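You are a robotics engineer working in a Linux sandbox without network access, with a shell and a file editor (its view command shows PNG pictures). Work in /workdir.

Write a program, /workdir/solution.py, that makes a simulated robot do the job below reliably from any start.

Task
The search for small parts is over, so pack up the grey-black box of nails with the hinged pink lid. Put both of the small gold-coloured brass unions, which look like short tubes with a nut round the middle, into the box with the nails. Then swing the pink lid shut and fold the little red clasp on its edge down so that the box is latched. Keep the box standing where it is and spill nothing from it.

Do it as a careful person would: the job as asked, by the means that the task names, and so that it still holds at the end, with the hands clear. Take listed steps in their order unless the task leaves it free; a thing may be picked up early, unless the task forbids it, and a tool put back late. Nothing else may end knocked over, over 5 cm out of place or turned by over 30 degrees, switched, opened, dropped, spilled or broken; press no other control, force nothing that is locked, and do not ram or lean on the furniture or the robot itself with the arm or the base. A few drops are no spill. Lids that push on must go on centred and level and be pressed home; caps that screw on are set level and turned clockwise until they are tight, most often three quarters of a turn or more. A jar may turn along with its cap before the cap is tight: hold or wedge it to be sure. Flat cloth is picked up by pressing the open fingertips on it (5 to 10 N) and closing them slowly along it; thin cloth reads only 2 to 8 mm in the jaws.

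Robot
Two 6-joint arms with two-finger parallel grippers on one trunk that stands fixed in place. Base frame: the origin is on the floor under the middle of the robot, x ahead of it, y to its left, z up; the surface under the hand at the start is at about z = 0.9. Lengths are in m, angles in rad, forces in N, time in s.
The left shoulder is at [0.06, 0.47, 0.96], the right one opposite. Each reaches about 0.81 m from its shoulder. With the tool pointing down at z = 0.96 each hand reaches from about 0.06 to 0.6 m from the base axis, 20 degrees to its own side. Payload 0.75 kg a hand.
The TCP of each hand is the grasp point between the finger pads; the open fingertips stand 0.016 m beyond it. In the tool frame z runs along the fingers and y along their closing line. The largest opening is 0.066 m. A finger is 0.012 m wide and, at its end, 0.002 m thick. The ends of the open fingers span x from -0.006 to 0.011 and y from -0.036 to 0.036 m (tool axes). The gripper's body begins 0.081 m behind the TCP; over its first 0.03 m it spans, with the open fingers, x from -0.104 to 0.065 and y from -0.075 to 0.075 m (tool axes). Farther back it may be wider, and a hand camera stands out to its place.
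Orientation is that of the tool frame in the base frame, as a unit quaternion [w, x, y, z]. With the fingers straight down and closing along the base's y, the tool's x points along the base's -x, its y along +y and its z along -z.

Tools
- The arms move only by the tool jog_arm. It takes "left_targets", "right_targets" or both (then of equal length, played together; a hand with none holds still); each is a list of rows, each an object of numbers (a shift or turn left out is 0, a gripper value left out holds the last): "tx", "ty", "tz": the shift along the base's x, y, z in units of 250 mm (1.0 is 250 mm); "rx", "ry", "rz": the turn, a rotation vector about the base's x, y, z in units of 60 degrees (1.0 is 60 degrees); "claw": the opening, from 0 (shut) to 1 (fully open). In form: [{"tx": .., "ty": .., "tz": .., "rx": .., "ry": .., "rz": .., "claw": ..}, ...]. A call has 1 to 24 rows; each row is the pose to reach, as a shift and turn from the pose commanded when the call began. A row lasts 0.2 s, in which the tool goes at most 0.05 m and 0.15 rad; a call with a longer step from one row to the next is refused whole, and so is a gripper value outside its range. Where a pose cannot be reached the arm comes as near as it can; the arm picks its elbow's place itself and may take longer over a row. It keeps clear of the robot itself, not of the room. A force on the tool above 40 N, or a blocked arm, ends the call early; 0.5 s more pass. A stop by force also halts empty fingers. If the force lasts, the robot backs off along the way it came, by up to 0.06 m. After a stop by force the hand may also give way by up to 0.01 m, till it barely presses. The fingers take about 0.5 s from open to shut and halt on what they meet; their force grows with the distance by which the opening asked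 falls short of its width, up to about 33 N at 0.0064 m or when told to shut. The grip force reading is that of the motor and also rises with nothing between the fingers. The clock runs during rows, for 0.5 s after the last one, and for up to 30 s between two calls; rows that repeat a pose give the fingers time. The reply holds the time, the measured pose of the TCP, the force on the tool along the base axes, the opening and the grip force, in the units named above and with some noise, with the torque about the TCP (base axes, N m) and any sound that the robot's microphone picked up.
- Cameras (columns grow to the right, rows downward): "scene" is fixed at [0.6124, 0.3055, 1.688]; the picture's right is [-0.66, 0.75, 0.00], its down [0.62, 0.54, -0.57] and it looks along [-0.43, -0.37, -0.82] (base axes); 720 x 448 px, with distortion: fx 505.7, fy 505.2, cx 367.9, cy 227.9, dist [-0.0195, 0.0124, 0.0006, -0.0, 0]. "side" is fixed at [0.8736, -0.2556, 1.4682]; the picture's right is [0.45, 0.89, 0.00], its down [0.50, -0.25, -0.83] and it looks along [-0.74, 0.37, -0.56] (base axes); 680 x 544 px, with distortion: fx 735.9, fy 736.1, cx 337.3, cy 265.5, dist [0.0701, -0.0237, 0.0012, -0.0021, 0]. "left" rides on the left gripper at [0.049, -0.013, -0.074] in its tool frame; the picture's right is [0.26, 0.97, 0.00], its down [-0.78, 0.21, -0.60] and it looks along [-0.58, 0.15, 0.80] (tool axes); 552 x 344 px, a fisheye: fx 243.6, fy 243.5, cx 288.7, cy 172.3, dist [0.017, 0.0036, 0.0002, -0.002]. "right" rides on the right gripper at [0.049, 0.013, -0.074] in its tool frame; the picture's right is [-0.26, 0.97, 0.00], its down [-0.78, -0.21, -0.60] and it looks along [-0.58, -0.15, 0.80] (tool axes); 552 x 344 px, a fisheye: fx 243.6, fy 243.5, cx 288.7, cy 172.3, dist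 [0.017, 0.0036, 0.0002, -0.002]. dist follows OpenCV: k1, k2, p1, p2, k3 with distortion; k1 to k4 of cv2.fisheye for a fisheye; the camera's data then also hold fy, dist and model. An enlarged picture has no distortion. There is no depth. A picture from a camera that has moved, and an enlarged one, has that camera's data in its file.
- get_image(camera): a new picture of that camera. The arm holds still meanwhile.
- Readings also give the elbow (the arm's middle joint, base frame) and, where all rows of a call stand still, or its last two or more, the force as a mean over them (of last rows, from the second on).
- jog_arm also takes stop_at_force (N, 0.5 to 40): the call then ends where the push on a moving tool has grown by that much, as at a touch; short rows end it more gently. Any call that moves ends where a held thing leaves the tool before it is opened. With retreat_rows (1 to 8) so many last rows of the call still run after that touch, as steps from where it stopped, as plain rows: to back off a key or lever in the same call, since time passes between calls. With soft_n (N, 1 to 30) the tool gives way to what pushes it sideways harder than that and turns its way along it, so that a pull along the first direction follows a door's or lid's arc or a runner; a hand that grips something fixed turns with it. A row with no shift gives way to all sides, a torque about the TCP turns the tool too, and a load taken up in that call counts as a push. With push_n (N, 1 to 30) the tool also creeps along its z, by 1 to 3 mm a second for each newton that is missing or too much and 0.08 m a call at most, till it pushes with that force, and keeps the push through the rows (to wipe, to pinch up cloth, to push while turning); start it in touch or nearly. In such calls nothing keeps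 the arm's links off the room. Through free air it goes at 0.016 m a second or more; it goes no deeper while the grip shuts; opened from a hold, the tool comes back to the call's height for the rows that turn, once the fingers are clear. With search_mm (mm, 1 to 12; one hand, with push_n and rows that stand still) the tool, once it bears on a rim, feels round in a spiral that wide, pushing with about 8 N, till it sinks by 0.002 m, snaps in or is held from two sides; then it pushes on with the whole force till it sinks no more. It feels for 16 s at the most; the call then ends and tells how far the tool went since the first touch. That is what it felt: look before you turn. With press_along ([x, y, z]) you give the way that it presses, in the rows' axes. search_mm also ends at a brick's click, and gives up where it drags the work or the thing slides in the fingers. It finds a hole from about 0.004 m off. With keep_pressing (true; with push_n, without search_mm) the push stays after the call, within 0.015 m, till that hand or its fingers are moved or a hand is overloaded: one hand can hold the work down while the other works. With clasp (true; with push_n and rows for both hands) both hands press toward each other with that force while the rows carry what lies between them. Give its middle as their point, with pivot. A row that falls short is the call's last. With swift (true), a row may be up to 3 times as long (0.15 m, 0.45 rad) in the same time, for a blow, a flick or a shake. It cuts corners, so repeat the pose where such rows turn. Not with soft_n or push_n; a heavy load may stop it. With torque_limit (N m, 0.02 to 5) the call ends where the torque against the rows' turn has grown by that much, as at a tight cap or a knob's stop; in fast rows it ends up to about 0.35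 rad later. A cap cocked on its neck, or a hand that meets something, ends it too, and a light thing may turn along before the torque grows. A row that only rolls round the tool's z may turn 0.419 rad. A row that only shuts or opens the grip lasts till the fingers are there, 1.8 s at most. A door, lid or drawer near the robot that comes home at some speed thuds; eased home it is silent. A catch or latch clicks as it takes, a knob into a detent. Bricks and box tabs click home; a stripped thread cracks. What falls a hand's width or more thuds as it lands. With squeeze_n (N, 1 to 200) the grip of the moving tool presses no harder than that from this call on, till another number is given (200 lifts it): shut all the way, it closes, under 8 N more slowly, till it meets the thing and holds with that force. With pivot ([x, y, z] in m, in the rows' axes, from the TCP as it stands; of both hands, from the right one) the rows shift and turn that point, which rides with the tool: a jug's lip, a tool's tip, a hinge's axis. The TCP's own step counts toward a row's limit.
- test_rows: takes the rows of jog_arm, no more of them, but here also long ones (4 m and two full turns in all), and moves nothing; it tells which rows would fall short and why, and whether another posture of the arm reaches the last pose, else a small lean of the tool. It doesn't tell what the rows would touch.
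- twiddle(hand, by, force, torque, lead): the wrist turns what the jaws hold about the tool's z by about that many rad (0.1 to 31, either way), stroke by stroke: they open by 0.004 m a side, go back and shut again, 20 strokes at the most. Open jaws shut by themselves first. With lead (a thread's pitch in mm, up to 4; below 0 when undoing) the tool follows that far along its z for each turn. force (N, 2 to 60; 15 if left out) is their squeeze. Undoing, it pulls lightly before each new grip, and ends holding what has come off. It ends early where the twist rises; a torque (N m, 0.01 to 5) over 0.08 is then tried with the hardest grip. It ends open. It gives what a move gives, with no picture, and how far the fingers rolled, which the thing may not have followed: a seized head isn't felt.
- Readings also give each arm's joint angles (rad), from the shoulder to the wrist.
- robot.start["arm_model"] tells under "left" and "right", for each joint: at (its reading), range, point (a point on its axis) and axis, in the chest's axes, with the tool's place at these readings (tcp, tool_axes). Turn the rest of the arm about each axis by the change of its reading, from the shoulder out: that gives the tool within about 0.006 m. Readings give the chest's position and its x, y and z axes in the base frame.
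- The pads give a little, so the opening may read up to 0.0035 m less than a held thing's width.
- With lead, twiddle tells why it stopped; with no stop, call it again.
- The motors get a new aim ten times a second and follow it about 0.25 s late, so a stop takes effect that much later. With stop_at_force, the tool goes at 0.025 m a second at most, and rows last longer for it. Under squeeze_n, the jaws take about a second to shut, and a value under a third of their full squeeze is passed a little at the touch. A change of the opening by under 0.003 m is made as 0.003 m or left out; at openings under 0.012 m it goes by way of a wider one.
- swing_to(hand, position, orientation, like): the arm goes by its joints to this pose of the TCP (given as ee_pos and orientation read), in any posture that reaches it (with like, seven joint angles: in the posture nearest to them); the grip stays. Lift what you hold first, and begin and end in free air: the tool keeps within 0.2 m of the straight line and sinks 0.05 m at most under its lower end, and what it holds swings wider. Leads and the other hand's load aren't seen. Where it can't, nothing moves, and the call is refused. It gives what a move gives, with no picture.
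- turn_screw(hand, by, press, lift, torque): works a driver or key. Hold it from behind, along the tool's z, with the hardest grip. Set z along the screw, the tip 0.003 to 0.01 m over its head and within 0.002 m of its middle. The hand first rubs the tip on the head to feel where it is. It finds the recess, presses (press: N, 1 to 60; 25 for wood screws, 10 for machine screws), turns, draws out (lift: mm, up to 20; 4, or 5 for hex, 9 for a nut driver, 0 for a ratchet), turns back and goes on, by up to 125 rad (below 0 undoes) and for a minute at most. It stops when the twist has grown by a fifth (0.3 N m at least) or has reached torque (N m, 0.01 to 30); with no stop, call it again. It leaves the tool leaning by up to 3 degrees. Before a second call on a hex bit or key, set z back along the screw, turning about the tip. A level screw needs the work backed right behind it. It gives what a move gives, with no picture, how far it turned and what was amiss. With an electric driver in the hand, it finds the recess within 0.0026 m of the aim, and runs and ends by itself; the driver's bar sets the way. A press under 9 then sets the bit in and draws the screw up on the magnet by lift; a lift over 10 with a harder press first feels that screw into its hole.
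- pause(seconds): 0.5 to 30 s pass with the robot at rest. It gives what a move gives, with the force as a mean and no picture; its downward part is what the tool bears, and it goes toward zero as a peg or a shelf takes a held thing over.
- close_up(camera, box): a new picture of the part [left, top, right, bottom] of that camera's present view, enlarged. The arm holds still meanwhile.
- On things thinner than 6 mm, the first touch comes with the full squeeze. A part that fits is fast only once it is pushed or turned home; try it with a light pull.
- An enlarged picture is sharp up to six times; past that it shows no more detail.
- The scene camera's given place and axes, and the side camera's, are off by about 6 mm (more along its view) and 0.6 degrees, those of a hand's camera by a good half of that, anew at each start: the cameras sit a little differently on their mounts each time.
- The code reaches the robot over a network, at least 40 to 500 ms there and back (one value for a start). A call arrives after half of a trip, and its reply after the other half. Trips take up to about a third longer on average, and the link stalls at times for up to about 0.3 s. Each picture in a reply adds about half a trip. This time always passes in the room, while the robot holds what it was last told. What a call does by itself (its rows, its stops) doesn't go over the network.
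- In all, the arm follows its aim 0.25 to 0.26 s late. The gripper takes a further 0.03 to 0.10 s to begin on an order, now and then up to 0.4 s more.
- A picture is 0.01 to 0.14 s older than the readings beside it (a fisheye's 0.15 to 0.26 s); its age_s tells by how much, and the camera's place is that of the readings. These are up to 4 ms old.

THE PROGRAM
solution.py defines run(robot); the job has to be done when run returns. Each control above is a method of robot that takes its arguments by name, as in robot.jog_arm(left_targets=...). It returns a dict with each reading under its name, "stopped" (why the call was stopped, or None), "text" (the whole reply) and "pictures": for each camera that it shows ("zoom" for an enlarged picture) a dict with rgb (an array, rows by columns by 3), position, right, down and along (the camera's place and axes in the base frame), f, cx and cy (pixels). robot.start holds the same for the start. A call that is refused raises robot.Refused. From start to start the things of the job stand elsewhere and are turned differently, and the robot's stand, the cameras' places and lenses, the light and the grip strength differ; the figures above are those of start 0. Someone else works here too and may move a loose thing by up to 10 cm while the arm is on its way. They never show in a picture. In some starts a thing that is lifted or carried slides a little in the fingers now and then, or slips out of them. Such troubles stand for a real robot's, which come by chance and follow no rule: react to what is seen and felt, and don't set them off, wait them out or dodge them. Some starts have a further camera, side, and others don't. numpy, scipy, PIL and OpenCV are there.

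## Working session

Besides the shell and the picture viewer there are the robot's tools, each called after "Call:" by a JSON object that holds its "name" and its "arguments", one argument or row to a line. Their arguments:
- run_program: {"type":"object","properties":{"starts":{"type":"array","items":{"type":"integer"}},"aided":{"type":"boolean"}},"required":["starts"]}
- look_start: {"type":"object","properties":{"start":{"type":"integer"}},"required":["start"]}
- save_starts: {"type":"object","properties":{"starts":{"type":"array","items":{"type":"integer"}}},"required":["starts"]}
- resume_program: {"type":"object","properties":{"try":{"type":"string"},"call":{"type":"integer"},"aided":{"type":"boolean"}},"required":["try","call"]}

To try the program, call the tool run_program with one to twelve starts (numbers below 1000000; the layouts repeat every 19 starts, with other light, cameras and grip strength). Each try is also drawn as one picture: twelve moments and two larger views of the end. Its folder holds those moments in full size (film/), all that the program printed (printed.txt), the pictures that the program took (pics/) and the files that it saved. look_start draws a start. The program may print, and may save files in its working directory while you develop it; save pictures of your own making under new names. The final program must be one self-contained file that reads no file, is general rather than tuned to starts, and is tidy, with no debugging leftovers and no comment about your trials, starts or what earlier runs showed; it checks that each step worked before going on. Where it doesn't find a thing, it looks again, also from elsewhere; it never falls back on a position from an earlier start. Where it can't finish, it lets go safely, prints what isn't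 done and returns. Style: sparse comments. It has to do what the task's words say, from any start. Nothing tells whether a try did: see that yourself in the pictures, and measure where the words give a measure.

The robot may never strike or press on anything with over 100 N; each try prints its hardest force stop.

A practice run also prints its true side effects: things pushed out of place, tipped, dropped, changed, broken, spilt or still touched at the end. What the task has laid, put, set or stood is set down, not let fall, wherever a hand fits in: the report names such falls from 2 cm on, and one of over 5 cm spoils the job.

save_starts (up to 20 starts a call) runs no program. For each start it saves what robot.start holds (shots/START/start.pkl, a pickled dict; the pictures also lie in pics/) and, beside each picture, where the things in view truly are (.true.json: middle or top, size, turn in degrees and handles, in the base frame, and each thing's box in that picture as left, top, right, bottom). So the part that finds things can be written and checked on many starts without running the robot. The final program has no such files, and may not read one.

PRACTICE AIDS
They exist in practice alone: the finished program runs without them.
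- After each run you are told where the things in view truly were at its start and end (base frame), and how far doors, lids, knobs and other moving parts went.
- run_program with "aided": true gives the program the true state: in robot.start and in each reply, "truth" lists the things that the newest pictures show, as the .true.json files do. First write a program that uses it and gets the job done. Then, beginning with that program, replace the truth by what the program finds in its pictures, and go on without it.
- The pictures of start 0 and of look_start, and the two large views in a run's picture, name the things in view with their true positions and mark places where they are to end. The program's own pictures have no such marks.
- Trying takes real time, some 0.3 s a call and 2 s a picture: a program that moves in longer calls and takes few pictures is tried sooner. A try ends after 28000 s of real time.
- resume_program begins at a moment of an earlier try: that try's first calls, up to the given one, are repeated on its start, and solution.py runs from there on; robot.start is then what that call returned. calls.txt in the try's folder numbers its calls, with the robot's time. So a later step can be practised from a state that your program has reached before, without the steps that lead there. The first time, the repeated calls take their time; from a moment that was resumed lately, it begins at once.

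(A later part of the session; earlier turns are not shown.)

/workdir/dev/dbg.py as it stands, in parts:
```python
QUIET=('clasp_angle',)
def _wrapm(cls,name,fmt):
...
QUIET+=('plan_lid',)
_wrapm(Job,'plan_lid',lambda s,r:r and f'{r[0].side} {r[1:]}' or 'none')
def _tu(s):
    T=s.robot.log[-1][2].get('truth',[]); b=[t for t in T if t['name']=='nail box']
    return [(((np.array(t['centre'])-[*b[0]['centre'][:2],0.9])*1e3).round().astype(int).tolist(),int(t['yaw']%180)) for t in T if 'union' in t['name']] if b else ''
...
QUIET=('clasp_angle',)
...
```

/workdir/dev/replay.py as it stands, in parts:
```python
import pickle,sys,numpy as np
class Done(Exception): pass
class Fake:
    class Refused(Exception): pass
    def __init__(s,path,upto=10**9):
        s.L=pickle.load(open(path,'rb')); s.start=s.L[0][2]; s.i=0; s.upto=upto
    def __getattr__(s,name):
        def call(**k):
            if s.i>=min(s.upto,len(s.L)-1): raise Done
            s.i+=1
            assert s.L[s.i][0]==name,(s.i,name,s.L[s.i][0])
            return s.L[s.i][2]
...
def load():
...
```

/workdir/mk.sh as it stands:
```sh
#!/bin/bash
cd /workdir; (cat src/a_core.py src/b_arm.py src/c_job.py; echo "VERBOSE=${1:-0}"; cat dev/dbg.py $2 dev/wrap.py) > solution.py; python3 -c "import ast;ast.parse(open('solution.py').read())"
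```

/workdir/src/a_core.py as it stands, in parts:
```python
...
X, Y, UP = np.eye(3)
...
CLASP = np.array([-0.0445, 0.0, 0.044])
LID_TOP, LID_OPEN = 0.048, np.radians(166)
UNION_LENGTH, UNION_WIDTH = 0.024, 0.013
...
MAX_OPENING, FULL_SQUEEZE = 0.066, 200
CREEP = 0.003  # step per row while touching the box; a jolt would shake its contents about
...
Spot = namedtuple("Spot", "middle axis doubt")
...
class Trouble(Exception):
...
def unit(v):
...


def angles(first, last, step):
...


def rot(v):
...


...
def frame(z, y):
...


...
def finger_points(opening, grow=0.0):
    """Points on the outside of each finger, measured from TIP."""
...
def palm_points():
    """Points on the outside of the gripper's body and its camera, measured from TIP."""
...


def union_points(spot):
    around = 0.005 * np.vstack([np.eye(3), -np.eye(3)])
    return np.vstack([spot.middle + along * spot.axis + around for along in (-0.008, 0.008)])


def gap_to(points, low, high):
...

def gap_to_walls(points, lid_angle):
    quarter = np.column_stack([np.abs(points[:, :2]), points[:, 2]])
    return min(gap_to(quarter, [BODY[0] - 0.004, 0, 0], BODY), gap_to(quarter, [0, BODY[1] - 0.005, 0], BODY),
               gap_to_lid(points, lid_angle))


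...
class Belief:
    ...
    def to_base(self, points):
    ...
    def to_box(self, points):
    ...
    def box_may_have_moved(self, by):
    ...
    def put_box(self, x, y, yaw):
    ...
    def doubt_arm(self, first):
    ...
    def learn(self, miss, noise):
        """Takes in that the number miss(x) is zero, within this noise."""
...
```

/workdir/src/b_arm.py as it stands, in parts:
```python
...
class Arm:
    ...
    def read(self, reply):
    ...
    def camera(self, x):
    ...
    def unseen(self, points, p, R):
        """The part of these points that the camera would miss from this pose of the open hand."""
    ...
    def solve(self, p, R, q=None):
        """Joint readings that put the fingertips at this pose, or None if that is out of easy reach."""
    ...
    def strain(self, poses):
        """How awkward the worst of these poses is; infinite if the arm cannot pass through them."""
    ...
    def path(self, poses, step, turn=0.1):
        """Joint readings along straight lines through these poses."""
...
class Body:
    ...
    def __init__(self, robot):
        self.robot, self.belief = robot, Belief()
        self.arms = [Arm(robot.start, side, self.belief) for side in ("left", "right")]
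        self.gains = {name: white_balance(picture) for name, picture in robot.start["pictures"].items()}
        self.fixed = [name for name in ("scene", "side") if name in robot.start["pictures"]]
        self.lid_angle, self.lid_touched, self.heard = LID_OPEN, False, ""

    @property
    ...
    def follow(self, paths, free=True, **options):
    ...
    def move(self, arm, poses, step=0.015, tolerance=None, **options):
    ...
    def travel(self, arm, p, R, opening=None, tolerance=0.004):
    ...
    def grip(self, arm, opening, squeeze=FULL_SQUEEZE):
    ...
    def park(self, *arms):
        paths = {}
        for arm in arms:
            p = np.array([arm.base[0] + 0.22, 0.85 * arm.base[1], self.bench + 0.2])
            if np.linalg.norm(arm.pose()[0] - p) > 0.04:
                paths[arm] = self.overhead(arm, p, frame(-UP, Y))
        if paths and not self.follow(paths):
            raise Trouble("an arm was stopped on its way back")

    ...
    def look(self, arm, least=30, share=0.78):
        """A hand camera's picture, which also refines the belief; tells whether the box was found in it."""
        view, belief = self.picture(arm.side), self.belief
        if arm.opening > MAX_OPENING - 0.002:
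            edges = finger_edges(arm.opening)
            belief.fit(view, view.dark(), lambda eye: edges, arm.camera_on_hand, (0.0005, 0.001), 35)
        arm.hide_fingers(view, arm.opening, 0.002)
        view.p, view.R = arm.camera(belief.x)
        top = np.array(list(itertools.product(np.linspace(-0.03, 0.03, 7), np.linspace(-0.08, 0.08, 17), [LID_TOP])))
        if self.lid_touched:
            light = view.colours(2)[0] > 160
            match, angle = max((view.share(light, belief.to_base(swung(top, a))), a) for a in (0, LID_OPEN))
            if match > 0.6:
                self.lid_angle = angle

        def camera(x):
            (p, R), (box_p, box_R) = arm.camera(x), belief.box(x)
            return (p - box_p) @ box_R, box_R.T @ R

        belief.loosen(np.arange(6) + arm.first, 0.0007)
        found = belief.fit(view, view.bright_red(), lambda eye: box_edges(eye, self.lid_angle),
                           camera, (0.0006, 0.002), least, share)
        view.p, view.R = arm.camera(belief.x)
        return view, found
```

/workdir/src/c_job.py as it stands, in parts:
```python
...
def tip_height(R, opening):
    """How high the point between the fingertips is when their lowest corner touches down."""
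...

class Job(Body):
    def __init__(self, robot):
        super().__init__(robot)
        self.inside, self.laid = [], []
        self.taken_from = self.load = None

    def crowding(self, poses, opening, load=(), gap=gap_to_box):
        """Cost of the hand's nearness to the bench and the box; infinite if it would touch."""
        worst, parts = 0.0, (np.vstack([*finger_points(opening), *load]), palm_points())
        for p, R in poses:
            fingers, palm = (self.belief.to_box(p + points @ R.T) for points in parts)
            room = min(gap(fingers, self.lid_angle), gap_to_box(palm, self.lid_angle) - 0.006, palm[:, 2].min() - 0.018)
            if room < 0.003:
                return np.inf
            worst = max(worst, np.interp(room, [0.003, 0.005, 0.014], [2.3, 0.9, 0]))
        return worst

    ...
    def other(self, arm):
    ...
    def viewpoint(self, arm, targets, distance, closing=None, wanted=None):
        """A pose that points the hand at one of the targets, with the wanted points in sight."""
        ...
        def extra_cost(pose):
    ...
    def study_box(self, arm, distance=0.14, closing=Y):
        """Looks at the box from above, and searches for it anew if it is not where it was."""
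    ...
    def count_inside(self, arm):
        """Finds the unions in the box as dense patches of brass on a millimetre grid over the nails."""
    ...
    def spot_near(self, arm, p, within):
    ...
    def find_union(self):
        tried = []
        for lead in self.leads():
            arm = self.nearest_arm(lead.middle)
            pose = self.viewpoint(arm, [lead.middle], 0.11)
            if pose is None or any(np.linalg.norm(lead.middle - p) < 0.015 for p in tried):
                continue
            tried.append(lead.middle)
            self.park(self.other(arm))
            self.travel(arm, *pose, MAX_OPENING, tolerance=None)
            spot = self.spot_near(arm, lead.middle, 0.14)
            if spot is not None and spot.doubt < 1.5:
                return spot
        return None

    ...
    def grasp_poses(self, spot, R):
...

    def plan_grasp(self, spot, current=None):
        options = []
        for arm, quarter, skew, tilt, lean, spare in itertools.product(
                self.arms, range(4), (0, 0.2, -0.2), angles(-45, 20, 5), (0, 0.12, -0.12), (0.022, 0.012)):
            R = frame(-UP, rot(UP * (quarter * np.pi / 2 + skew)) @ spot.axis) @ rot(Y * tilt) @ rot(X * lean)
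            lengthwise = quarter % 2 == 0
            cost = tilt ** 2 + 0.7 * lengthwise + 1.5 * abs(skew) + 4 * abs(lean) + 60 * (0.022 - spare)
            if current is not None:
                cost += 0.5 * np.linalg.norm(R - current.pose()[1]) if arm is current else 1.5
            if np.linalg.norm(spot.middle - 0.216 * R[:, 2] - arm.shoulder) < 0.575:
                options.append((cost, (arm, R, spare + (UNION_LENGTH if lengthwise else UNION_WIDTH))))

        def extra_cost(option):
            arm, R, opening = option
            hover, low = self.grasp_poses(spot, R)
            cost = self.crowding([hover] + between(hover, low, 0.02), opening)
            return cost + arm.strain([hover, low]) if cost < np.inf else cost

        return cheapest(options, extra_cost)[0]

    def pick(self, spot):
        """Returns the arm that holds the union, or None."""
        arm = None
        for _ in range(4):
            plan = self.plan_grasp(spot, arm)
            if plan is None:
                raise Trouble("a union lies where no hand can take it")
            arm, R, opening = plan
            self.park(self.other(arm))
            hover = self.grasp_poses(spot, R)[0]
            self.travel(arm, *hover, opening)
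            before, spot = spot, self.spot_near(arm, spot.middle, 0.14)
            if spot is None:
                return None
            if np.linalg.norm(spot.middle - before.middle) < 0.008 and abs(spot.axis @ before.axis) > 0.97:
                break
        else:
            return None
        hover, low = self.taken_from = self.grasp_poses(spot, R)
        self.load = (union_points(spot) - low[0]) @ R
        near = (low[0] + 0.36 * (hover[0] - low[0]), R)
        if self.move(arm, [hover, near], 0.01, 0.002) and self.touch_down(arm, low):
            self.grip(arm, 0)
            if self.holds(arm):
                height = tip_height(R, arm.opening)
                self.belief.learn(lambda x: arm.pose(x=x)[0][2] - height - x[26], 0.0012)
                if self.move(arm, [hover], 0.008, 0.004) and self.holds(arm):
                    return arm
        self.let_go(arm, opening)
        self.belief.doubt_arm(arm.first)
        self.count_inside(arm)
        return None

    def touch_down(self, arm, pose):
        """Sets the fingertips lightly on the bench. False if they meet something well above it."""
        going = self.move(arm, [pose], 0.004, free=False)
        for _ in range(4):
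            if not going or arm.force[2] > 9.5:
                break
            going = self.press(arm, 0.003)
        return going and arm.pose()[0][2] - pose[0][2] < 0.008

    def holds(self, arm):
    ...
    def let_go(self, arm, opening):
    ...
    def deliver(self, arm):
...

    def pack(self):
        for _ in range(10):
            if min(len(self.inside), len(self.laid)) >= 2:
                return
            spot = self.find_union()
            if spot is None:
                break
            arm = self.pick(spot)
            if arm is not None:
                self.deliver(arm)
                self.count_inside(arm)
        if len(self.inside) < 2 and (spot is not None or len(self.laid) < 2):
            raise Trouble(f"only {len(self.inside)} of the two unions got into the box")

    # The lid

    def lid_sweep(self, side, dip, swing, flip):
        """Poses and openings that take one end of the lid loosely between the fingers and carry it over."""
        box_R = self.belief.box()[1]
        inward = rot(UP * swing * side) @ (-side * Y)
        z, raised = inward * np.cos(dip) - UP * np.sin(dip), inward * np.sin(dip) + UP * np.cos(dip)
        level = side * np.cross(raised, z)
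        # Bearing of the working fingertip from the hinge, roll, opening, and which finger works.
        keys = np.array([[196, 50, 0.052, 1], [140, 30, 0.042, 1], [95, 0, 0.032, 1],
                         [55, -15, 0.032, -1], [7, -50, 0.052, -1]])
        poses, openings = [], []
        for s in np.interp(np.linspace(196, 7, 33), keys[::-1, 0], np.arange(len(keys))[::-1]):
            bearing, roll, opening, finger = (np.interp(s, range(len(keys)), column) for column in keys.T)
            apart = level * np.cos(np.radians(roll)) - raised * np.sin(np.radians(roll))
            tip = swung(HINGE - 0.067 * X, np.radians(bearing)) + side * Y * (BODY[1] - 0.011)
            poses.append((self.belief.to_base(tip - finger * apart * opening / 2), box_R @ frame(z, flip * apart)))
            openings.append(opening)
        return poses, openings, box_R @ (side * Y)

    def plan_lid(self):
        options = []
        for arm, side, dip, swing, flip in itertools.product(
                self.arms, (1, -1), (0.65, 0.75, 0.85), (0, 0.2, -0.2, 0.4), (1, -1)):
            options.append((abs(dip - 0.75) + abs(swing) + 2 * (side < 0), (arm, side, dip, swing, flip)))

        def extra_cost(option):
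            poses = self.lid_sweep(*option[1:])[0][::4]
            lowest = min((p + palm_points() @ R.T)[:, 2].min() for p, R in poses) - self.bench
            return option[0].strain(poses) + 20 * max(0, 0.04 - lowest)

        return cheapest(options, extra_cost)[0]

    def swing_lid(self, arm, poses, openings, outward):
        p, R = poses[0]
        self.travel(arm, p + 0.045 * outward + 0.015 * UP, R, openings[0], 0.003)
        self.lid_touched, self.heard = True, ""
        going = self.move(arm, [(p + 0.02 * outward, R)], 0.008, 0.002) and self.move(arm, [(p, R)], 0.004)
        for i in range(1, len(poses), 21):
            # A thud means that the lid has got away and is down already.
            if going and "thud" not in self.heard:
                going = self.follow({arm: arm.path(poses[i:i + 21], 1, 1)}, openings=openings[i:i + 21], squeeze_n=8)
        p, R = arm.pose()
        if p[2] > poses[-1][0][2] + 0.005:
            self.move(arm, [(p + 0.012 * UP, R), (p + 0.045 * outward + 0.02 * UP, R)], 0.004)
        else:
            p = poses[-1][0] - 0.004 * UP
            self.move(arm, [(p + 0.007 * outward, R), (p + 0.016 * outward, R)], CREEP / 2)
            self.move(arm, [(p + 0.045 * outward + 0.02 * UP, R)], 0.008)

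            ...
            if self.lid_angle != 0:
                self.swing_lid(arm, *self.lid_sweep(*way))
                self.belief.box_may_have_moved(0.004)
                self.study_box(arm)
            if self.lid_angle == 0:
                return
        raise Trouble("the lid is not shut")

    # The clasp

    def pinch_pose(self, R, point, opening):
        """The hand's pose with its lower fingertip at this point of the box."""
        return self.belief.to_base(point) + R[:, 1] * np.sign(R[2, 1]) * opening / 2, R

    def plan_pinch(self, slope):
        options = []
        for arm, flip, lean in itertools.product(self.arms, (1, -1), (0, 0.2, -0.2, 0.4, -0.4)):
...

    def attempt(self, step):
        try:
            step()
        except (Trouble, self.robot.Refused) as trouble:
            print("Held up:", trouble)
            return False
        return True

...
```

View /workdir/v/a.png

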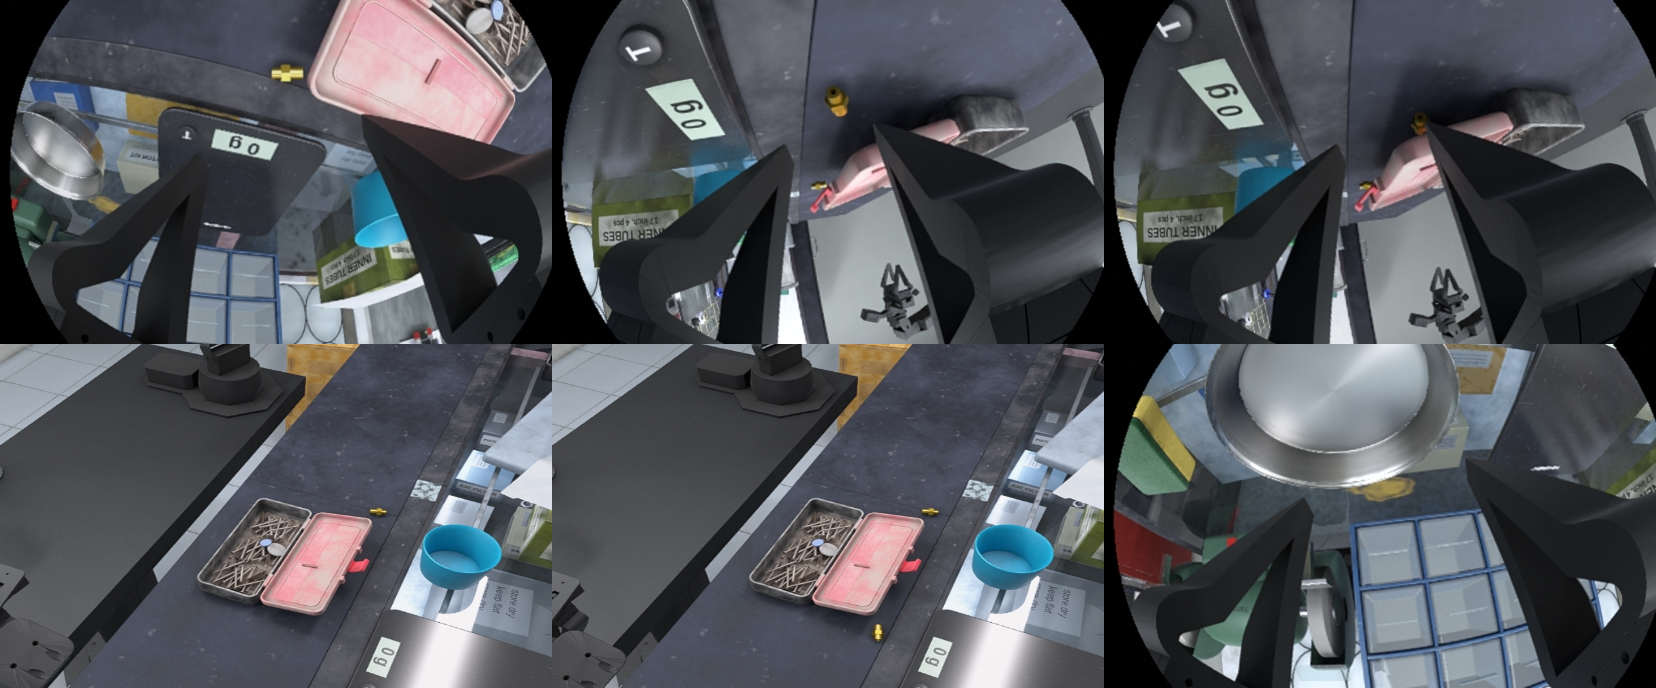

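```bash
cd /workdir; cat dev/plancarry.py | head -40; cat > dev/jumps.py <<'E'
import glob,pickle,numpy as np,os
n=0;seen=set()
for f in sorted(glob.glob('runs/*/log.pkl')):
    try: L=pickle.load(open(f,'rb'))
    except Exception as e: continue
    if 'truth' not in L[0][2] or len(L)<60 or L[1][0]=='start': continue
    st=f.split('start')[1].split('/')[0]
    if st in seen: continue
    seen.add(st)
    U=[np.array(t['centre']) for t in L[0][2]['truth'] if 'union' in t['name']]
    b=[np.array(t['centre']) for t in L[0][2]['truth'] if t['name']=='nail box'][0]
    for i,l in enumerate(L):
        for t in l[2].get('truth',[]):
            if 'union' in t['name']:
                c=np.array(t['centre']); k=int(np.argmin([np.linalg.norm(c-u) for u in U])); d=np.linalg.norm(c-U[k])
                if d>0.015 and c[2]<0.908 and U[k][2]<0.908 and abs(c[0]-b[0])+0>=0 and not (abs(c[0]-b[0])<0.044 and abs(c[1]-b[1])<0.1):
                    print(st,i,((U[k]-b)[:2]*1e3).round(),((c-b)[:2]*1e3).round(),round(d*1e3))
                if d<0.11: U[k]=c
print(len(seen))
E
python3 dev/jumps.py
```

```text
import sys; sys.path.insert(0,'dev')
from replay import *
import json,glob,time
from multiprocessing import Pool
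g=load(); globals().update(g)
if len(sys.argv)>1: exec(sys.argv[1],g)
class R0:
    Refused=Exception
    def __init__(s,st): s.start=st
def one(n):
    st=pickle.load(open(f'shots/{n}/start.pkl','rb')); T=json.load(open(glob.glob(f'shots/{n}/pics/*scene*.true.json')[0])); T=T['things'] if isinstance(T,dict) else T
    b=[t for t in T if t['name']=='nail box'][0]; job=Job(R0(st)); job.belief.put_box(*b['centre'][:2],0); out=f"{n%19}"
    us=sorted([t for t in T if 'union' in t['name']],key=lambda u:u["centre"][1]*(-1)**n)
    for u in us:
        a=np.radians(u['yaw']); spot=Spot(np.array([*u['centre'][:2],0.906]),np.array([np.cos(a),np.sin(a),0]),0)
        arm,R,op=job.plan_grasp(spot); hover,low=job.grasp_poses(spot,R); job.load=(union_points(spot)-low[0])@R
        arm.q=arm.solve(*hover); arm.opening=0.011 if op<0.036 else 0.022
        t=time.time(); way=job.plan_drop(arm); t=time.time()-t
        if way is None: out+=' NONE'; continue
        p,Q=way[-1]; L=job.belief.to_box(p+job.load@Q.T); c=L.mean(0)
        pts=np.vstack([*finger_points(arm.opening),job.load]); w=[arm.pose()]+way[:-1]
        room=min(gap_to_walls(job.belief.to_box(P+pts@Q.T),LID_OPEN) for a,b in zip(w,w[1:]) for P,Q in between(a,b,0.003))
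        out+=f" | {arm.side[0]} U{(c*1e3).round().astype(int).tolist()} vias{len(way)-2} z{(way[-2][0][2]-0.9)*1e3:.0f} carry{room*1e3:.0f} {t:.1f}s".replace(', ',',')
        job.inside.append(job.belief.to_base(c))
    return out
__name__="__main__"; one.__module__="__main__"
with Pool(2) as P: print("\n".join(P.map(one,range(209,228))))Traceback (most recent call last):
  File "/workdir/dev/jumps.py", line 6, in <module>
    if 'truth' not in L[0][2] or len(L)<60 or L[1][0]=='start': continue
                      ~~~~^^^
KeyError: 2
```

```bash
cd /workdir; sed -i "s/    if 'truth' not in L\[0\]\[2\]/    if not isinstance(L[0],tuple) or len(L[0])<3 or 'truth' not in L[0][2]/" dev/jumps.py; python3 dev/jumps.py; cat dev/replay.py; nproc
```

```text
5 47 [-83. 174.] [-26. 250.] 95
0 24 [ -36. -153.] [ -67. -215.] 69
2 24 [-29. 149.] [  1. 154.] 30
2 25 [  1. 154.] [ 29. 158.] 28
2 26 [ 29. 158.] [ 50. 161.] 21
3 24 [117. 183.] [ 60. 199.] 59
3 25 [ 60. 199.] [ 45. 203.] 16
9 49 [  22. -294.] [ -33. -229.] 85
11 49 [ -74. -226.] [ -40. -275.] 60
11 51 [ -37. -279.] [ -28. -291.] 15
10 47 [148. 256.] [100. 276.] 52
18 24 [  32. -234.] [  13. -179.] 58
18 25 [  13. -179.] [   3. -145.] 35
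122 24 [-64. 147.] [-74.  89.] 59
122 25 [-74.  89.] [-78.  63.] 26
171 52 [ 63. 231.] [ 44. 184.] 51
172 24 [  -8. -186.] [  41. -220.] 60
172 25 [  41. -220.] [  68. -240.] 34
41
import pickle,sys,numpy as np
class Done(Exception): pass
class Fake:
    class Refused(Exception): pass
    def __init__(s,path,upto=10**9):
        s.L=pickle.load(open(path,'rb')); s.start=s.L[0][2]; s.i=0; s.upto=upto
    def __getattr__(s,name):
        def call(**k):
            if s.i>=min(s.upto,len(s.L)-1): raise Done
            s.i+=1
            assert s.L[s.i][0]==name,(s.i,name,s.L[s.i][0])
            return s.L[s.i][2]
        return call
def load():
    g={'__name__':'sol'}
    exec(''.join(open(f'/workdir/src/{f}.py').read() for f in ('a_core','b_arm','c_job')),g)
    return g
2
```

```bash
cd /workdir; cat > dev/hold1.py <<'E'
import sys; sys.path.insert(0,'dev')
from replay import *
import json,glob,time
g=load(); globals().update(g)
np.set_printoptions(suppress=True,precision=3,linewidth=200)
class R0:
    Refused=Exception
    def __init__(s,st): s.start=st
st=pickle.load(open('shots/209/start.pkl','rb'))
for bx in ((0.359,-0.03),(0.359,-0.08),(0.408,-0.08)):
    job=Job(R0(st)); job.belief.put_box(*bx,0); arms=job.arms
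    for a in arms:
        job.arms=[a]; plan=job.plan_lid(); job.arms=arms
        if plan is None: print(bx,a.side,None); continue
        poses,op,out=job.lid_sweep(*plan[1:])
        print(bx,a.side,plan[1:],'strain',round(a.strain(poses[::4]),2))
        for k in (0,29):
            p,R=poses[k]; P=job.belief.to_box(p+palm_points()@R.T); F=job.belief.to_box(p+np.vstack(finger_points(op[k]))@R.T)
            print('   ',k,'palm',P.min(0),P.max(0),'fing',F.min(0),F.max(0))
E
python3 dev/hold1.py; python3 - <<'E'
import json,glob
for n in (209,210,212):
    seen={}
    for f in glob.glob(f'/workdir/shots/{n}/pics/*.true.json'):
        T=json.load(open(f)); T=T['things'] if isinstance(T,dict) else T
        for t in T:
            if 'nail'!=t['name'][-4:]: seen[t['name']]=(t['centre'],t.get('size'))
    print(n,seen)
E
```

```text
(0.359, -0.03) left (1, 0.75, 0, 1) strain 0.23
    0 palm [0.024 0.082 0.039] [0.196 0.222 0.185] fing [0.038 0.061 0.013] [0.147 0.172 0.122]
    29 palm [-0.086  0.079  0.086] [0.08  0.221 0.236] fing [-0.05   0.07   0.059] [0.058 0.172 0.16 ]
(0.359, -0.03) right (-1, 0.75, 0, -1) strain 0.25
    0 palm [ 0.024 -0.222  0.039] [ 0.196 -0.082  0.185] fing [ 0.038 -0.172  0.013] [ 0.147 -0.061  0.122]
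    29 palm [-0.086 -0.221  0.086] [ 0.08  -0.079  0.236] fing [-0.05  -0.172  0.059] [ 0.058 -0.07   0.16 ]
(0.359, -0.08) left (1, 0.75, 0, 1) strain 0.22
    0 palm [0.024 0.082 0.039] [0.196 0.222 0.185] fing [0.038 0.061 0.013] [0.147 0.172 0.122]
    29 palm [-0.086  0.079  0.086] [0.08  0.221 0.236] fing [-0.05   0.07   0.059] [0.058 0.172 0.16 ]
(0.359, -0.08) right (-1, 0.75, 0, -1) strain 0.26
    0 palm [ 0.024 -0.222  0.039] [ 0.196 -0.082  0.185] fing [ 0.038 -0.172  0.013] [ 0.147 -0.061  0.122]
    29 palm [-0.086 -0.221  0.086] [ 0.08  -0.079  0.236] fing [-0.05  -0.172  0.059] [ 0.058 -0.07   0.16 ]
(0.408, -0.08) left (1, 0.75, 0.2, 1) strain 0.2
    0 palm [0.015 0.086 0.039] [0.19  0.222 0.185] fing [0.033 0.056 0.013] [0.135 0.168 0.122]
    29 palm [-0.092  0.074  0.086] [0.069 0.214 0.236] fing [-0.059  0.077  0.059] [0.048 0.171 0.16 ]
(0.408, -0.08) right (-1, 0.75, 0, -1) strain 0.26
    0 palm [ 0.024 -0.222  0.039] [ 0.196 -0.082  0.185] fing [ 0.038 -0.172  0.013] [ 0.147 -0.061  0.122]
    29 palm [-0.086 -0.221  0.086] [ 0.08  -0.079  0.236] fing [-0.05  -0.172  0.059] [ 0.058 -0.07   0.16 ]
209 {'brass union': ([0.323, -0.183, 0.906], [0.024, 0.014, 0.012]), 'nail box': ([0.359, -0.03, 0.917], [0.205, 0.091, 0.034]), 'nail box lid': ([0.454, -0.03, 0.935], None), 'nail box clasp': ([0.507, -0.03, 0.953], None)}
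210 {'brass union': ([0.351, -0.216, 0.906], [0.024, 0.014, 0.012]), 'nail box': ([0.359, -0.03, 0.917], [0.205, 0.091, 0.034]), 'nail box lid': ([0.454, -0.03, 0.935], None), 'nail box clasp': ([0.507, -0.03, 0.953], None)}
212 {'brass union': ([0.324, -0.199, 0.906], [0.024, 0.014, 0.012]), 'nail box': ([0.359, -0.03, 0.917], [0.205, 0.091, 0.034]), 'nail box lid': ([0.454, -0.03, 0.935], None), 'nail box clasp': ([0.507, -0.03, 0.953], None)}
```

```bash
cd /workdir; python3 - <<'E'
import re
def sub(f,a,b):
    s=open(f).read(); assert s.count(a)==1,(f,a,s.count(a)); open(f,'w').write(s.replace(a,b))
A,B,C='src/a_core.py','src/b_arm.py','src/c_job.py'
sub(A,'LID_TOP, LID_OPEN = 0.048, np.radians(166)','LID_TOP, LID_OPEN, LID_HELD = 0.048, np.radians(166), np.radians(24)')
sub(A,'''def gap_to_walls(points''','''def gap_to_hand(points, p, R):
    local = (points - p) @ R
    return min(gap_to(local, [-0.028, -0.05, -0.09], [0.032, 0.05, 0]),
               gap_to(local, [-0.108, -0.075, -0.3], [0.066, 0.075, -0.09]))


def gap_to_walls(points''')
sub(B,'''        self.lid_angle, self.lid_touched, self.heard = LID_OPEN, False, ""
''','''        self.lid_angle, self.lid_touched, self.lid_holder, self.heard = LID_OPEN, False, None, ""
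''')
sub(B,'''            if np.linalg.norm(arm.pose()[0] - p) > 0.04:
''','''            if arm is not self.lid_holder and np.linalg.norm(arm.pose()[0] - p) > 0.04:
''')
sub(B,'''        view.p, view.R = arm.camera(belief.x)
        top = ''','''        view.p, view.R = arm.camera(belief.x)
        if self.lid_holder is not None:
            return view, False
        top = ''')
sub(C,'''        """Cost of the hand's nearness to the bench and the box; infinite if it would touch."""
        worst, parts = 0.0, (np.vstack([*finger_points(opening), *load]), palm_points())
''','''        """Cost of the hand's nearness to the bench, the box and a hand on the lid; infinite if it would touch."""
        worst, parts = 0.0, (np.vstack([*finger_points(opening), *load]), palm_points())
        holder = self.lid_holder and self.lid_holder.pose()
''')
sub(C,'''            if room < 0.003:
''','''            if holder:
                room = min(room, gap_to_hand(p + np.vstack(parts) @ R.T, *holder) - 0.02)
            if room < 0.003:
''')
sub(C,'''            if spot is not None and spot.doubt < 1.5:
''','''            if spot is not None and spot.doubt < 1.5 and self.plan_grasp(spot):
''')
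sub(C,'''            if np.linalg.norm(spot.middle - 0.216 * R[:, 2] - arm.shoulder) < 0.575:
''','''            if arm is not self.lid_holder and np.linalg.norm(spot.middle - 0.216 * R[:, 2] - arm.shoulder) < 0.575:
''')
s=open(C).read()
a=s.index('    def pick(self, spot):'); b=s.index('    def touch_down(')
s=s[:a]+'''    def pick(self, spot):
        """Tries to take the union, and returns the arm that it used."""
        arm = None
        for _ in range(4):
            plan = spot and self.plan_grasp(spot, arm)
            if plan is None:
                return arm
            arm, R, opening = plan
            self.park(self.other(arm))
            self.travel(arm, *self.grasp_poses(spot, R)[0], opening)
            before, spot = spot, self.spot_near(arm, spot.middle, 0.14)
            if spot and np.linalg.norm(spot.middle - before.middle) < 0.008 and abs(spot.axis @ before.axis) > 0.97:
                break
        else:
            return arm
        hover, low = self.taken_from = self.grasp_poses(spot, R)
        self.load = (union_points(spot) - low[0]) @ R
        near = (low[0] + 0.36 * (hover[0] - low[0]), R)
        if self.move(arm, [hover, near], 0.01, 0.002) and self.touch_down(arm, low):
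            self.grip(arm, 0)
            if self.holds(arm):
                height = tip_height(R, arm.opening)
                self.belief.learn(lambda x: arm.pose(x=x)[0][2] - height - x[26], 0.0012)
                if self.move(arm, [hover], 0.008, 0.004) and self.holds(arm):
                    return arm
        self.let_go(arm, opening)
        self.belief.doubt_arm(arm.first)
        return arm

    def pick_behind_box(self, arm):
        ground = self.belief.to_base([[x, y, 0] for x in (0.06, 0.13) for y in (-0.09, -0.03, 0.03, 0.09)])
        for distance in (0.11, 0.14, 0.12):
            pose = self.viewpoint(arm, ground, distance, wanted=ground)
            if pose is None or self.holds(arm):
                return
            self.travel(arm, *pose, MAX_OPENING, tolerance=None)
            self.pick(self.spot_near(arm, ground.mean(0), 0.16))

    def search_under_lid(self):
        """One hand holds the lid out of the way while the other takes a union from there; returns that other."""
        for holder, *way in filter(None, (self.plan_lid([arm]) for arm in self.arms)):
            arm = self.other(holder)
            self.study_box(holder)
            if self.lid_angle == 0:
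                break
            poses, openings, outward = self.lid_sweep(*way, LID_HELD)
            if self.take_lid(holder, poses, openings, outward):
                self.lid_holder, self.lid_angle = holder, LID_HELD
                self.attempt(self.pick_behind_box, arm)
                self.attempt(self.park, arm)
                self.lid_holder, self.lid_angle = None, LID_OPEN
                self.lead_lid(holder, poses[::-1], openings[::-1])
            self.leave_lid(holder, outward)
            self.belief.box_may_have_moved(0.004)
            if self.holds(arm):
                self.taken_from = [(p - 0.15 * outward, R) for p, R in self.taken_from]
                self.study_box(arm)
                return arm
        raise Trouble("a union was not found where a hand can take it")

'''+s[b:]
a=s.index('    def pack(self):'); b=s.index('    # The lid')
s=s[:a]+'''    def pack(self):
        for _ in range(10):
            if min(len(self.inside), len(self.laid)) >= 2:
                return
            spot = self.find_union()
            if spot is None and max(len(self.inside), len(self.laid)) >= 2:
                return
            arm = self.pick(spot) if spot else self.search_under_lid()
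            if self.holds(arm):
                self.deliver(arm)
            self.count_inside(arm)
        raise Trouble(f"only {len(self.inside)} of the two unions got into the box")

'''+s[b:]
a=s.index('    def swing_lid('); b=s.index('    # The clasp')
s=s[:a]+'''    def take_lid(self, arm, poses, openings, outward):
        p, R = poses[0]
        self.travel(arm, p + 0.045 * outward + 0.015 * UP, R, openings[0], 0.003)
        return (self.move(arm, [(p + 0.02 * outward, R)], 0.008, 0.002) and self.move(arm, [(p, R)], 0.004)
                and self.lead_lid(arm, poses, openings))

    def lead_lid(self, arm, poses, openings):
        """Tells whether the hand got to the end with the lid; a thud means that the lid has got away."""
        self.lid_touched, self.heard = True, ""
        return all(self.follow({arm: arm.path(poses[i:i + 21], 1, 1)}, openings=openings[i:i + 21], squeeze_n=8)
                   and "thud" not in self.heard for i in range(1, len(poses), 21))

    def leave_lid(self, arm, outward):
        p, R = arm.pose()
        self.move(arm, [(p + 0.012 * UP, R), (p + 0.045 * outward + 0.02 * UP, R)], 0.004)

    def swing_lid(self, arm, poses, openings, outward):
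        self.take_lid(arm, poses, openings, outward)
        p, R = arm.pose()
        if p[2] > poses[-1][0][2] + 0.005:
            self.leave_lid(arm, outward)
        else:
            p = poses[-1][0] - 0.004 * UP
            self.move(arm, [(p + 0.007 * outward, R), (p + 0.016 * outward, R)], CREEP / 2)
            self.move(arm, [(p + 0.045 * outward + 0.02 * UP, R)], 0.008)

    def shut_lid(self):
        for _ in range(2):
            plan = self.plan_lid(self.arms)
            if plan is None:
                break
            arm, *way = plan
            self.study_box(arm)
            if self.lid_angle != 0:
                self.swing_lid(arm, *self.lid_sweep(*way))
                self.belief.box_may_have_moved(0.004)
                self.study_box(arm)
            if self.lid_angle == 0:
                return
        raise Trouble("the lid is not shut")

'''+s[b:]
open(C,'w').write(s)
sub(C,'def lid_sweep(self, side, dip, swing, flip):','def lid_sweep(self, side, dip, swing, flip, until=0.12):')
sub(C,'np.interp(np.linspace(196, 7, 33), keys','np.interp(np.arange(196, np.degrees(until), -5.9), keys')
sub(C,'''    def plan_lid(self):
        options = []
        for arm, side, dip, swing, flip in itertools.product(
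                self.arms, (1, -1),''','''    def plan_lid(self, arms):
        options = []
        for arm, side, dip, swing, flip in itertools.product(
                arms, (1, -1),''')
sub(C,'''    def attempt(self, step):
        try:
            step()''','''    def attempt(self, step, *arguments):
        try:
            step(*arguments)''')
s=open('dev/dbg.py').read(); s=s.replace("_wrapm(Job,'plan_lid',lambda s,r:","_wrapm(Job,'plan_lid',lambda s,r,*a:"); open('dev/dbg.py','w').write(s)
E
cat > dev/hold2.py <<'E'
import sys; sys.path.insert(0,'dev')
from replay import *
import json,glob,time
from multiprocessing import Pool
g=load(); globals().update(g)
np.set_printoptions(suppress=True,precision=3,linewidth=200)
class R0:
    Refused=Exception
    def __init__(s,st): s.start=st
st=pickle.load(open('shots/209/start.pkl','rb'))
def one(a):
    bx,hi=a
    job=Job(R0(st)); job.belief.put_box(*bx,0); h=job.arms[hi]; arm=job.other(h)
    plan=job.plan_lid([h]); poses,op,out=job.lid_sweep(*plan[1:],LID_HELD)
    q=None
    for P in poses: q=h.solve(*P,q)
    h.q=q; job.lid_holder,job.lid_angle=h,LID_HELD
    ground = job.belief.to_base([[x, y, 0] for x in (0.06, 0.13) for y in (-0.09, -0.03, 0.03, 0.09)])
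    t=time.time(); v=job.viewpoint(arm,ground,0.11,wanted=ground)
    o=f'{bx} holder {h.side} view {job.belief.to_box(v[0])} z {v[1][:,2]} x {v[1][:,0]} unseen {arm.unseen(ground,*v)} {time.time()-t:.1f}s\n'
    for x in (0.062,0.075,0.095,0.125):
        for y in (-0.08,-0.04,0,0.04,0.08):
            for a in (0,45,90,135):
                sp=Spot(job.belief.to_base([x,y,0.006]),rot(UP*np.radians(a))@X,0); p=job.plan_grasp(sp)
                o+=' --' if p is None else f' {np.degrees(np.arccos(-p[1][2,2])):2.0f}'
            o+=' |'
        o+='\n'
    return o
__name__="__main__"; one.__module__="__main__"
with Pool(2) as P: print("".join(P.map(one,[(b,h) for b in ((0.359,-0.03),(0.359,-0.08),(0.408,-0.08)) for h in (0,1)])))
E
time python3 dev/hold2.py
```

```text
(0.359, -0.03) holder left view [ 0.053 -0.097  0.11 ] z [ 0.062  0.061 -0.996] x [-0.011 -0.998 -0.062] unseen 0.0 1.0s
 16 -- 16 -- | -- -- -- -- | -- -- -- -- | -- -- -- -- | -- -- -- -- |
  8 21  8 21 |  8 --  8 45 | -- -- 36 -- | -- -- -- -- | -- -- -- -- |
  5  8 10 31 |  8 12 20 36 | 36 36 31 31 | 36 -- 36 -- | -- -- -- -- |
 15 15 20 15 | 16 15 25 15 | 30 21 30 21 | 35 -- 35 -- | -- -- -- -- |
(0.359, -0.03) holder right view [0.041 0.111 0.106] z [ 0.17  -0.195 -0.966] x [-0.175  0.959 -0.224] unseen 0.0 1.7s
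 -- -- -- -- | -- -- -- -- | -- -- -- -- | -- -- -- -- | -- -- -- -- |
 -- -- -- -- | -- -- -- -- | -- -- -- -- | -- 45 36 -- |  8 40  7 16 |
 -- -- -- -- | -- -- -- -- | -- -- 31 -- | 40 40 40 40 | 12 40 20 12 |
 -- -- -- -- | -- -- -- -- | 40 -- 40 -- | 40 31 40 31 | 30 20 30 20 |
(0.359, -0.08) holder left view [ 0.06 -0.09  0.11] z [ 0.  0. -1.] x [-0.089 -0.996  0.   ] unseen 0.0 0.5s
 16 -- 16 -- | 16 -- 21 -- | -- -- -- -- | -- -- -- -- | -- -- -- -- |
 10 20 10 20 |  5 40  5 40 | 12 40 36 40 | -- -- -- -- | -- -- -- -- |
  0  7 10 20 |  5  8 16 30 | 26 40 20 31 | 31 40 31 40 | 40 -- 40 -- |
  5  5 10 15 | 15 10 15 10 | 25 16 25 16 | 30 -- 30 -- | 40 -- 40 -- |
(0.359, -0.08) holder right view [0.037 0.12  0.103] z [ 0.21 -0.27 -0.94] x [-0.106  0.949 -0.296] unseen 0.0 2.3s
 -- -- -- -- | -- -- -- -- | -- -- -- -- | -- -- -- -- | -- -- -- -- |
 -- -- -- -- | -- -- -- -- | -- -- -- -- | -- -- -- -- | -- -- 36 -- |
 -- -- -- -- | -- -- -- -- | -- -- -- -- | 40 -- 40 -- | 40 40 35 40 |
 -- -- -- -- | -- -- -- -- | -- -- -- -- | 40 36 40 36 | 40 26 40 31 |
(0.408, -0.08) holder left view [ 0.052 -0.096  0.11 ] z [ 0.07   0.052 -0.996] x [-0.149 -0.987 -0.062] unseen 0.0 0.9s
 -- -- -- -- | -- -- -- -- | -- -- -- -- | -- -- -- -- | -- -- -- -- |
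  8 16  7 12 |  8 -- 36 45 | -- -- 36 -- | -- -- -- -- | -- -- -- -- |
  5  8 15 36 |  8 12 20 36 | 36 12 20 31 | 36 -- 36 -- | -- -- -- -- |
 15 15 25 15 | 16 15 30 15 | 30 20 30 20 | 30 -- 30 -- | -- -- -- -- |
(0.408, -0.08) holder right view [0.029 0.125 0.1  ] z [ 0.28  -0.316 -0.906] x [-0.147  0.919 -0.366] unseen 0.0 3.1s
 -- -- -- -- | -- -- -- -- | -- -- -- -- | -- -- -- -- | -- -- -- -- |
 -- -- -- -- | -- -- -- -- | -- -- -- -- | -- -- -- -- | -- -- -- -- |
 -- -- -- -- | -- -- -- -- | -- -- -- -- | -- -- -- -- | 40 -- 40 -- |
 -- -- -- -- | -- -- -- -- | -- -- -- -- | -- -- -- -- | 40 40 40 40 |

real	1m3.720s
user	2m2.802s
sys	0m0.322s
```

```bash
cd /workdir; python3 - <<'E'
def sub(f,a,b):
    s=open(f).read(); assert s.count(a)==1,(f,a,s.count(a)); open(f,'w').write(s.replace(a,b))
C='src/c_job.py'
s=open(C).read()
a=s.index('    def plan_grasp('); b=s.index('        def extra_cost(option):',a)
s=s[:a]+'''    def plan_grasp(self, spot, current=None):
        """The arm, orientation and opening to take a union with. The closing fingers straighten a skew one."""
        options, free = [], [arm for arm in self.arms if arm is not self.lid_holder]
        across = [(np.pi / 2 + skew, 1.5 * abs(skew), UNION_WIDTH) for skew in (0, 0.2, -0.2)]
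        lengthwise = [(skew, 0.7 + 1.5 * abs(skew), UNION_LENGTH) for skew in (0, 0.2, -0.2)]
        askew = [(np.pi / 2 + skew, 3 + abs(skew), 0.02) for skew in (0.5, -0.5, 0.8, -0.8)]
        for arm, (yaw, cost, width), flip, tilt, lean, spare in itertools.product(
                free, across + lengthwise + askew, (1, -1), angles(-45, 20, 5), (0, 0.12, -0.12), (0.022, 0.012)):
            R = frame(-UP, flip * rot(UP * yaw) @ spot.axis) @ rot(Y * tilt) @ rot(X * lean)
            cost += tilt ** 2 + 4 * abs(lean) + 60 * (0.022 - spare)
            if current is not None:
                cost += 0.5 * np.linalg.norm(R - current.pose()[1]) if arm is current else 1.5
            if np.linalg.norm(spot.middle - 0.216 * R[:, 2] - arm.shoulder) < 0.575:
                options.append((cost, (arm, R, width + spare)))

'''+s[b:]
open(C,'w').write(s)
sub(C,'''        self.load = (union_points(spot) - low[0]) @ R
''','''        self.load = union_points((spot.middle - low[0]) @ R, lie_in_fingers(R, spot.axis))
''')
sub(C,'''class Job(Body):''','''def lie_in_fingers(R, axis):
    """The axis of a union in the tool frame, once the fingers have closed on it."""
    return Y if abs(axis @ R[:, 1]) > 0.88 else unit(np.cross(UP, R[:, 1])) @ R


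class Job(Body):''')
sub('src/a_core.py','''def union_points(spot):
    around = 0.005 * np.vstack([np.eye(3), -np.eye(3)])
    return np.vstack([spot.middle + along * spot.axis + around for along in (-0.008, 0.008)])''','''def union_points(middle, axis):
    around = 0.005 * np.vstack([np.eye(3), -np.eye(3)])
    return np.vstack([middle + along * axis + around for along in (-0.008, 0.008)])''')
E
time python3 dev/hold2.py
```

```text
(0.359, -0.03) holder left view [ 0.053 -0.097  0.11 ] z [ 0.062  0.061 -0.996] x [-0.011 -0.998 -0.062] unseen 0.0 1.0s
 16 16 16 16 | -- -- -- -- | -- -- -- -- | -- -- -- -- | -- -- -- -- |
  8 21  8 21 |  8  8  8 45 | -- -- 36 -- | -- -- -- -- | -- -- -- -- |
  5  8 10 31 |  8 12 20 36 | 36 36 31 31 | 36 36 36 35 | -- -- -- -- |
 15 15 20 15 | 16 15 25 15 | 30 21 30 21 | 35 36 35 35 | -- -- -- -- |
(0.359, -0.03) holder right view [0.041 0.111 0.106] z [ 0.17  -0.195 -0.966] x [-0.175  0.959 -0.224] unseen 0.0 1.7s
 -- -- -- -- | -- -- -- -- | -- -- -- -- | -- -- -- -- | -- -- -- -- |
 -- -- -- -- | -- -- -- -- | -- -- -- -- | -- 45 36 -- |  8 40  7 16 |
 -- -- -- -- | -- -- -- -- | -- -- 31 -- | 40 40 40 40 | 12 40 20 12 |
 -- -- -- -- | -- -- -- -- | 40 -- 40 36 | 40 31 40 31 | 30 20 30 20 |
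(0.359, -0.08) holder left view [ 0.06 -0.09  0.11] z [ 0.  0. -1.] x [-0.089 -0.996  0.   ] unseen 0.0 0.5s
 16 16 16 16 | 16 21 21 16 | -- -- -- -- | -- -- -- -- | -- -- -- -- |
 10 20 10 20 |  5 40  5 40 | 12 40 36 40 | -- -- -- -- | -- -- -- -- |
  0  7 10 20 |  5  8 16 30 | 26 40 20 31 | 31 40 31 40 | 40 -- 40 -- |
  5  5 10 15 | 15 10 15 10 | 25 16 25 16 | 30 30 30 30 | 40 40 40 40 |
(0.359, -0.08) holder right view [0.037 0.12  0.103] z [ 0.21 -0.27 -0.94] x [-0.106  0.949 -0.296] unseen 0.0 2.2s
 -- -- -- -- | -- -- -- -- | -- -- -- -- | -- -- -- -- | -- -- -- -- |
 -- -- -- -- | -- -- -- -- | -- -- -- -- | -- -- -- -- | -- -- 36 -- |
 -- -- -- -- | -- -- -- -- | -- -- -- -- | 40 40 40 40 | 40 40 35 40 |
 -- -- -- -- | -- -- -- -- | -- -- -- -- | 40 36 40 36 | 40 26 40 31 |
(0.408, -0.08) holder left view [ 0.052 -0.096  0.11 ] z [ 0.07   0.052 -0.996] x [-0.149 -0.987 -0.062] unseen 0.0 0.9s
 -- -- -- 21 | -- -- -- -- | -- -- -- -- | -- -- -- -- | -- -- -- -- |
  8 16  7 12 |  8  8 36 45 | -- -- 36 -- | -- -- -- -- | -- -- -- -- |
  5  8 15 36 |  8 12 20 36 | 36 12 20 31 | 36 -- 36 36 | -- -- -- -- |
 15 15 25 15 | 16 15 30 15 | 30 20 30 20 | 30 30 30 -- | -- -- -- -- |
(0.408, -0.08) holder right view [0.029 0.125 0.1  ] z [ 0.28  -0.316 -0.906] x [-0.147  0.919 -0.366] unseen 0.0 2.7s
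 -- -- -- -- | -- -- -- -- | -- -- -- -- | -- -- -- -- | -- -- -- -- |
 -- -- -- -- | -- -- -- -- | -- -- -- -- | -- -- -- -- | -- -- -- -- |
 -- -- -- -- | -- -- -- -- | -- -- -- -- | -- -- -- -- | 40 40 40 40 |
 -- -- -- -- | -- -- -- -- | -- -- -- -- | -- -- -- -- | 40 40 40 40 |

real	1m5.615s
user	2m3.973s
sys	0m0.312s
```

```bash
cd /workdir; cat > dev/o_under.py <<'E'
QUIET+=('spot_near','touch_down','count_inside')
def _lidtruth(s):
    T=s.robot.log[-1][2].get('truth',[]); b=[t for t in T if t['name']=='nail box']
    return [t['now'] for t in T if t['name']=='nail box lid'],[(t['centre'],t['yaw']) for t in b],_tu(s)
for _n in ('lead_lid','leave_lid','pick_behind_box','pick'):
    QUIET+=(_n,); _wrapm(Job,_n,lambda s,r,*a:f'{r if isinstance(r,bool) else ""} {_lidtruth(s)}')
E
./mk.sh -1 dev/o_under.py
```

```text
(no output)
```

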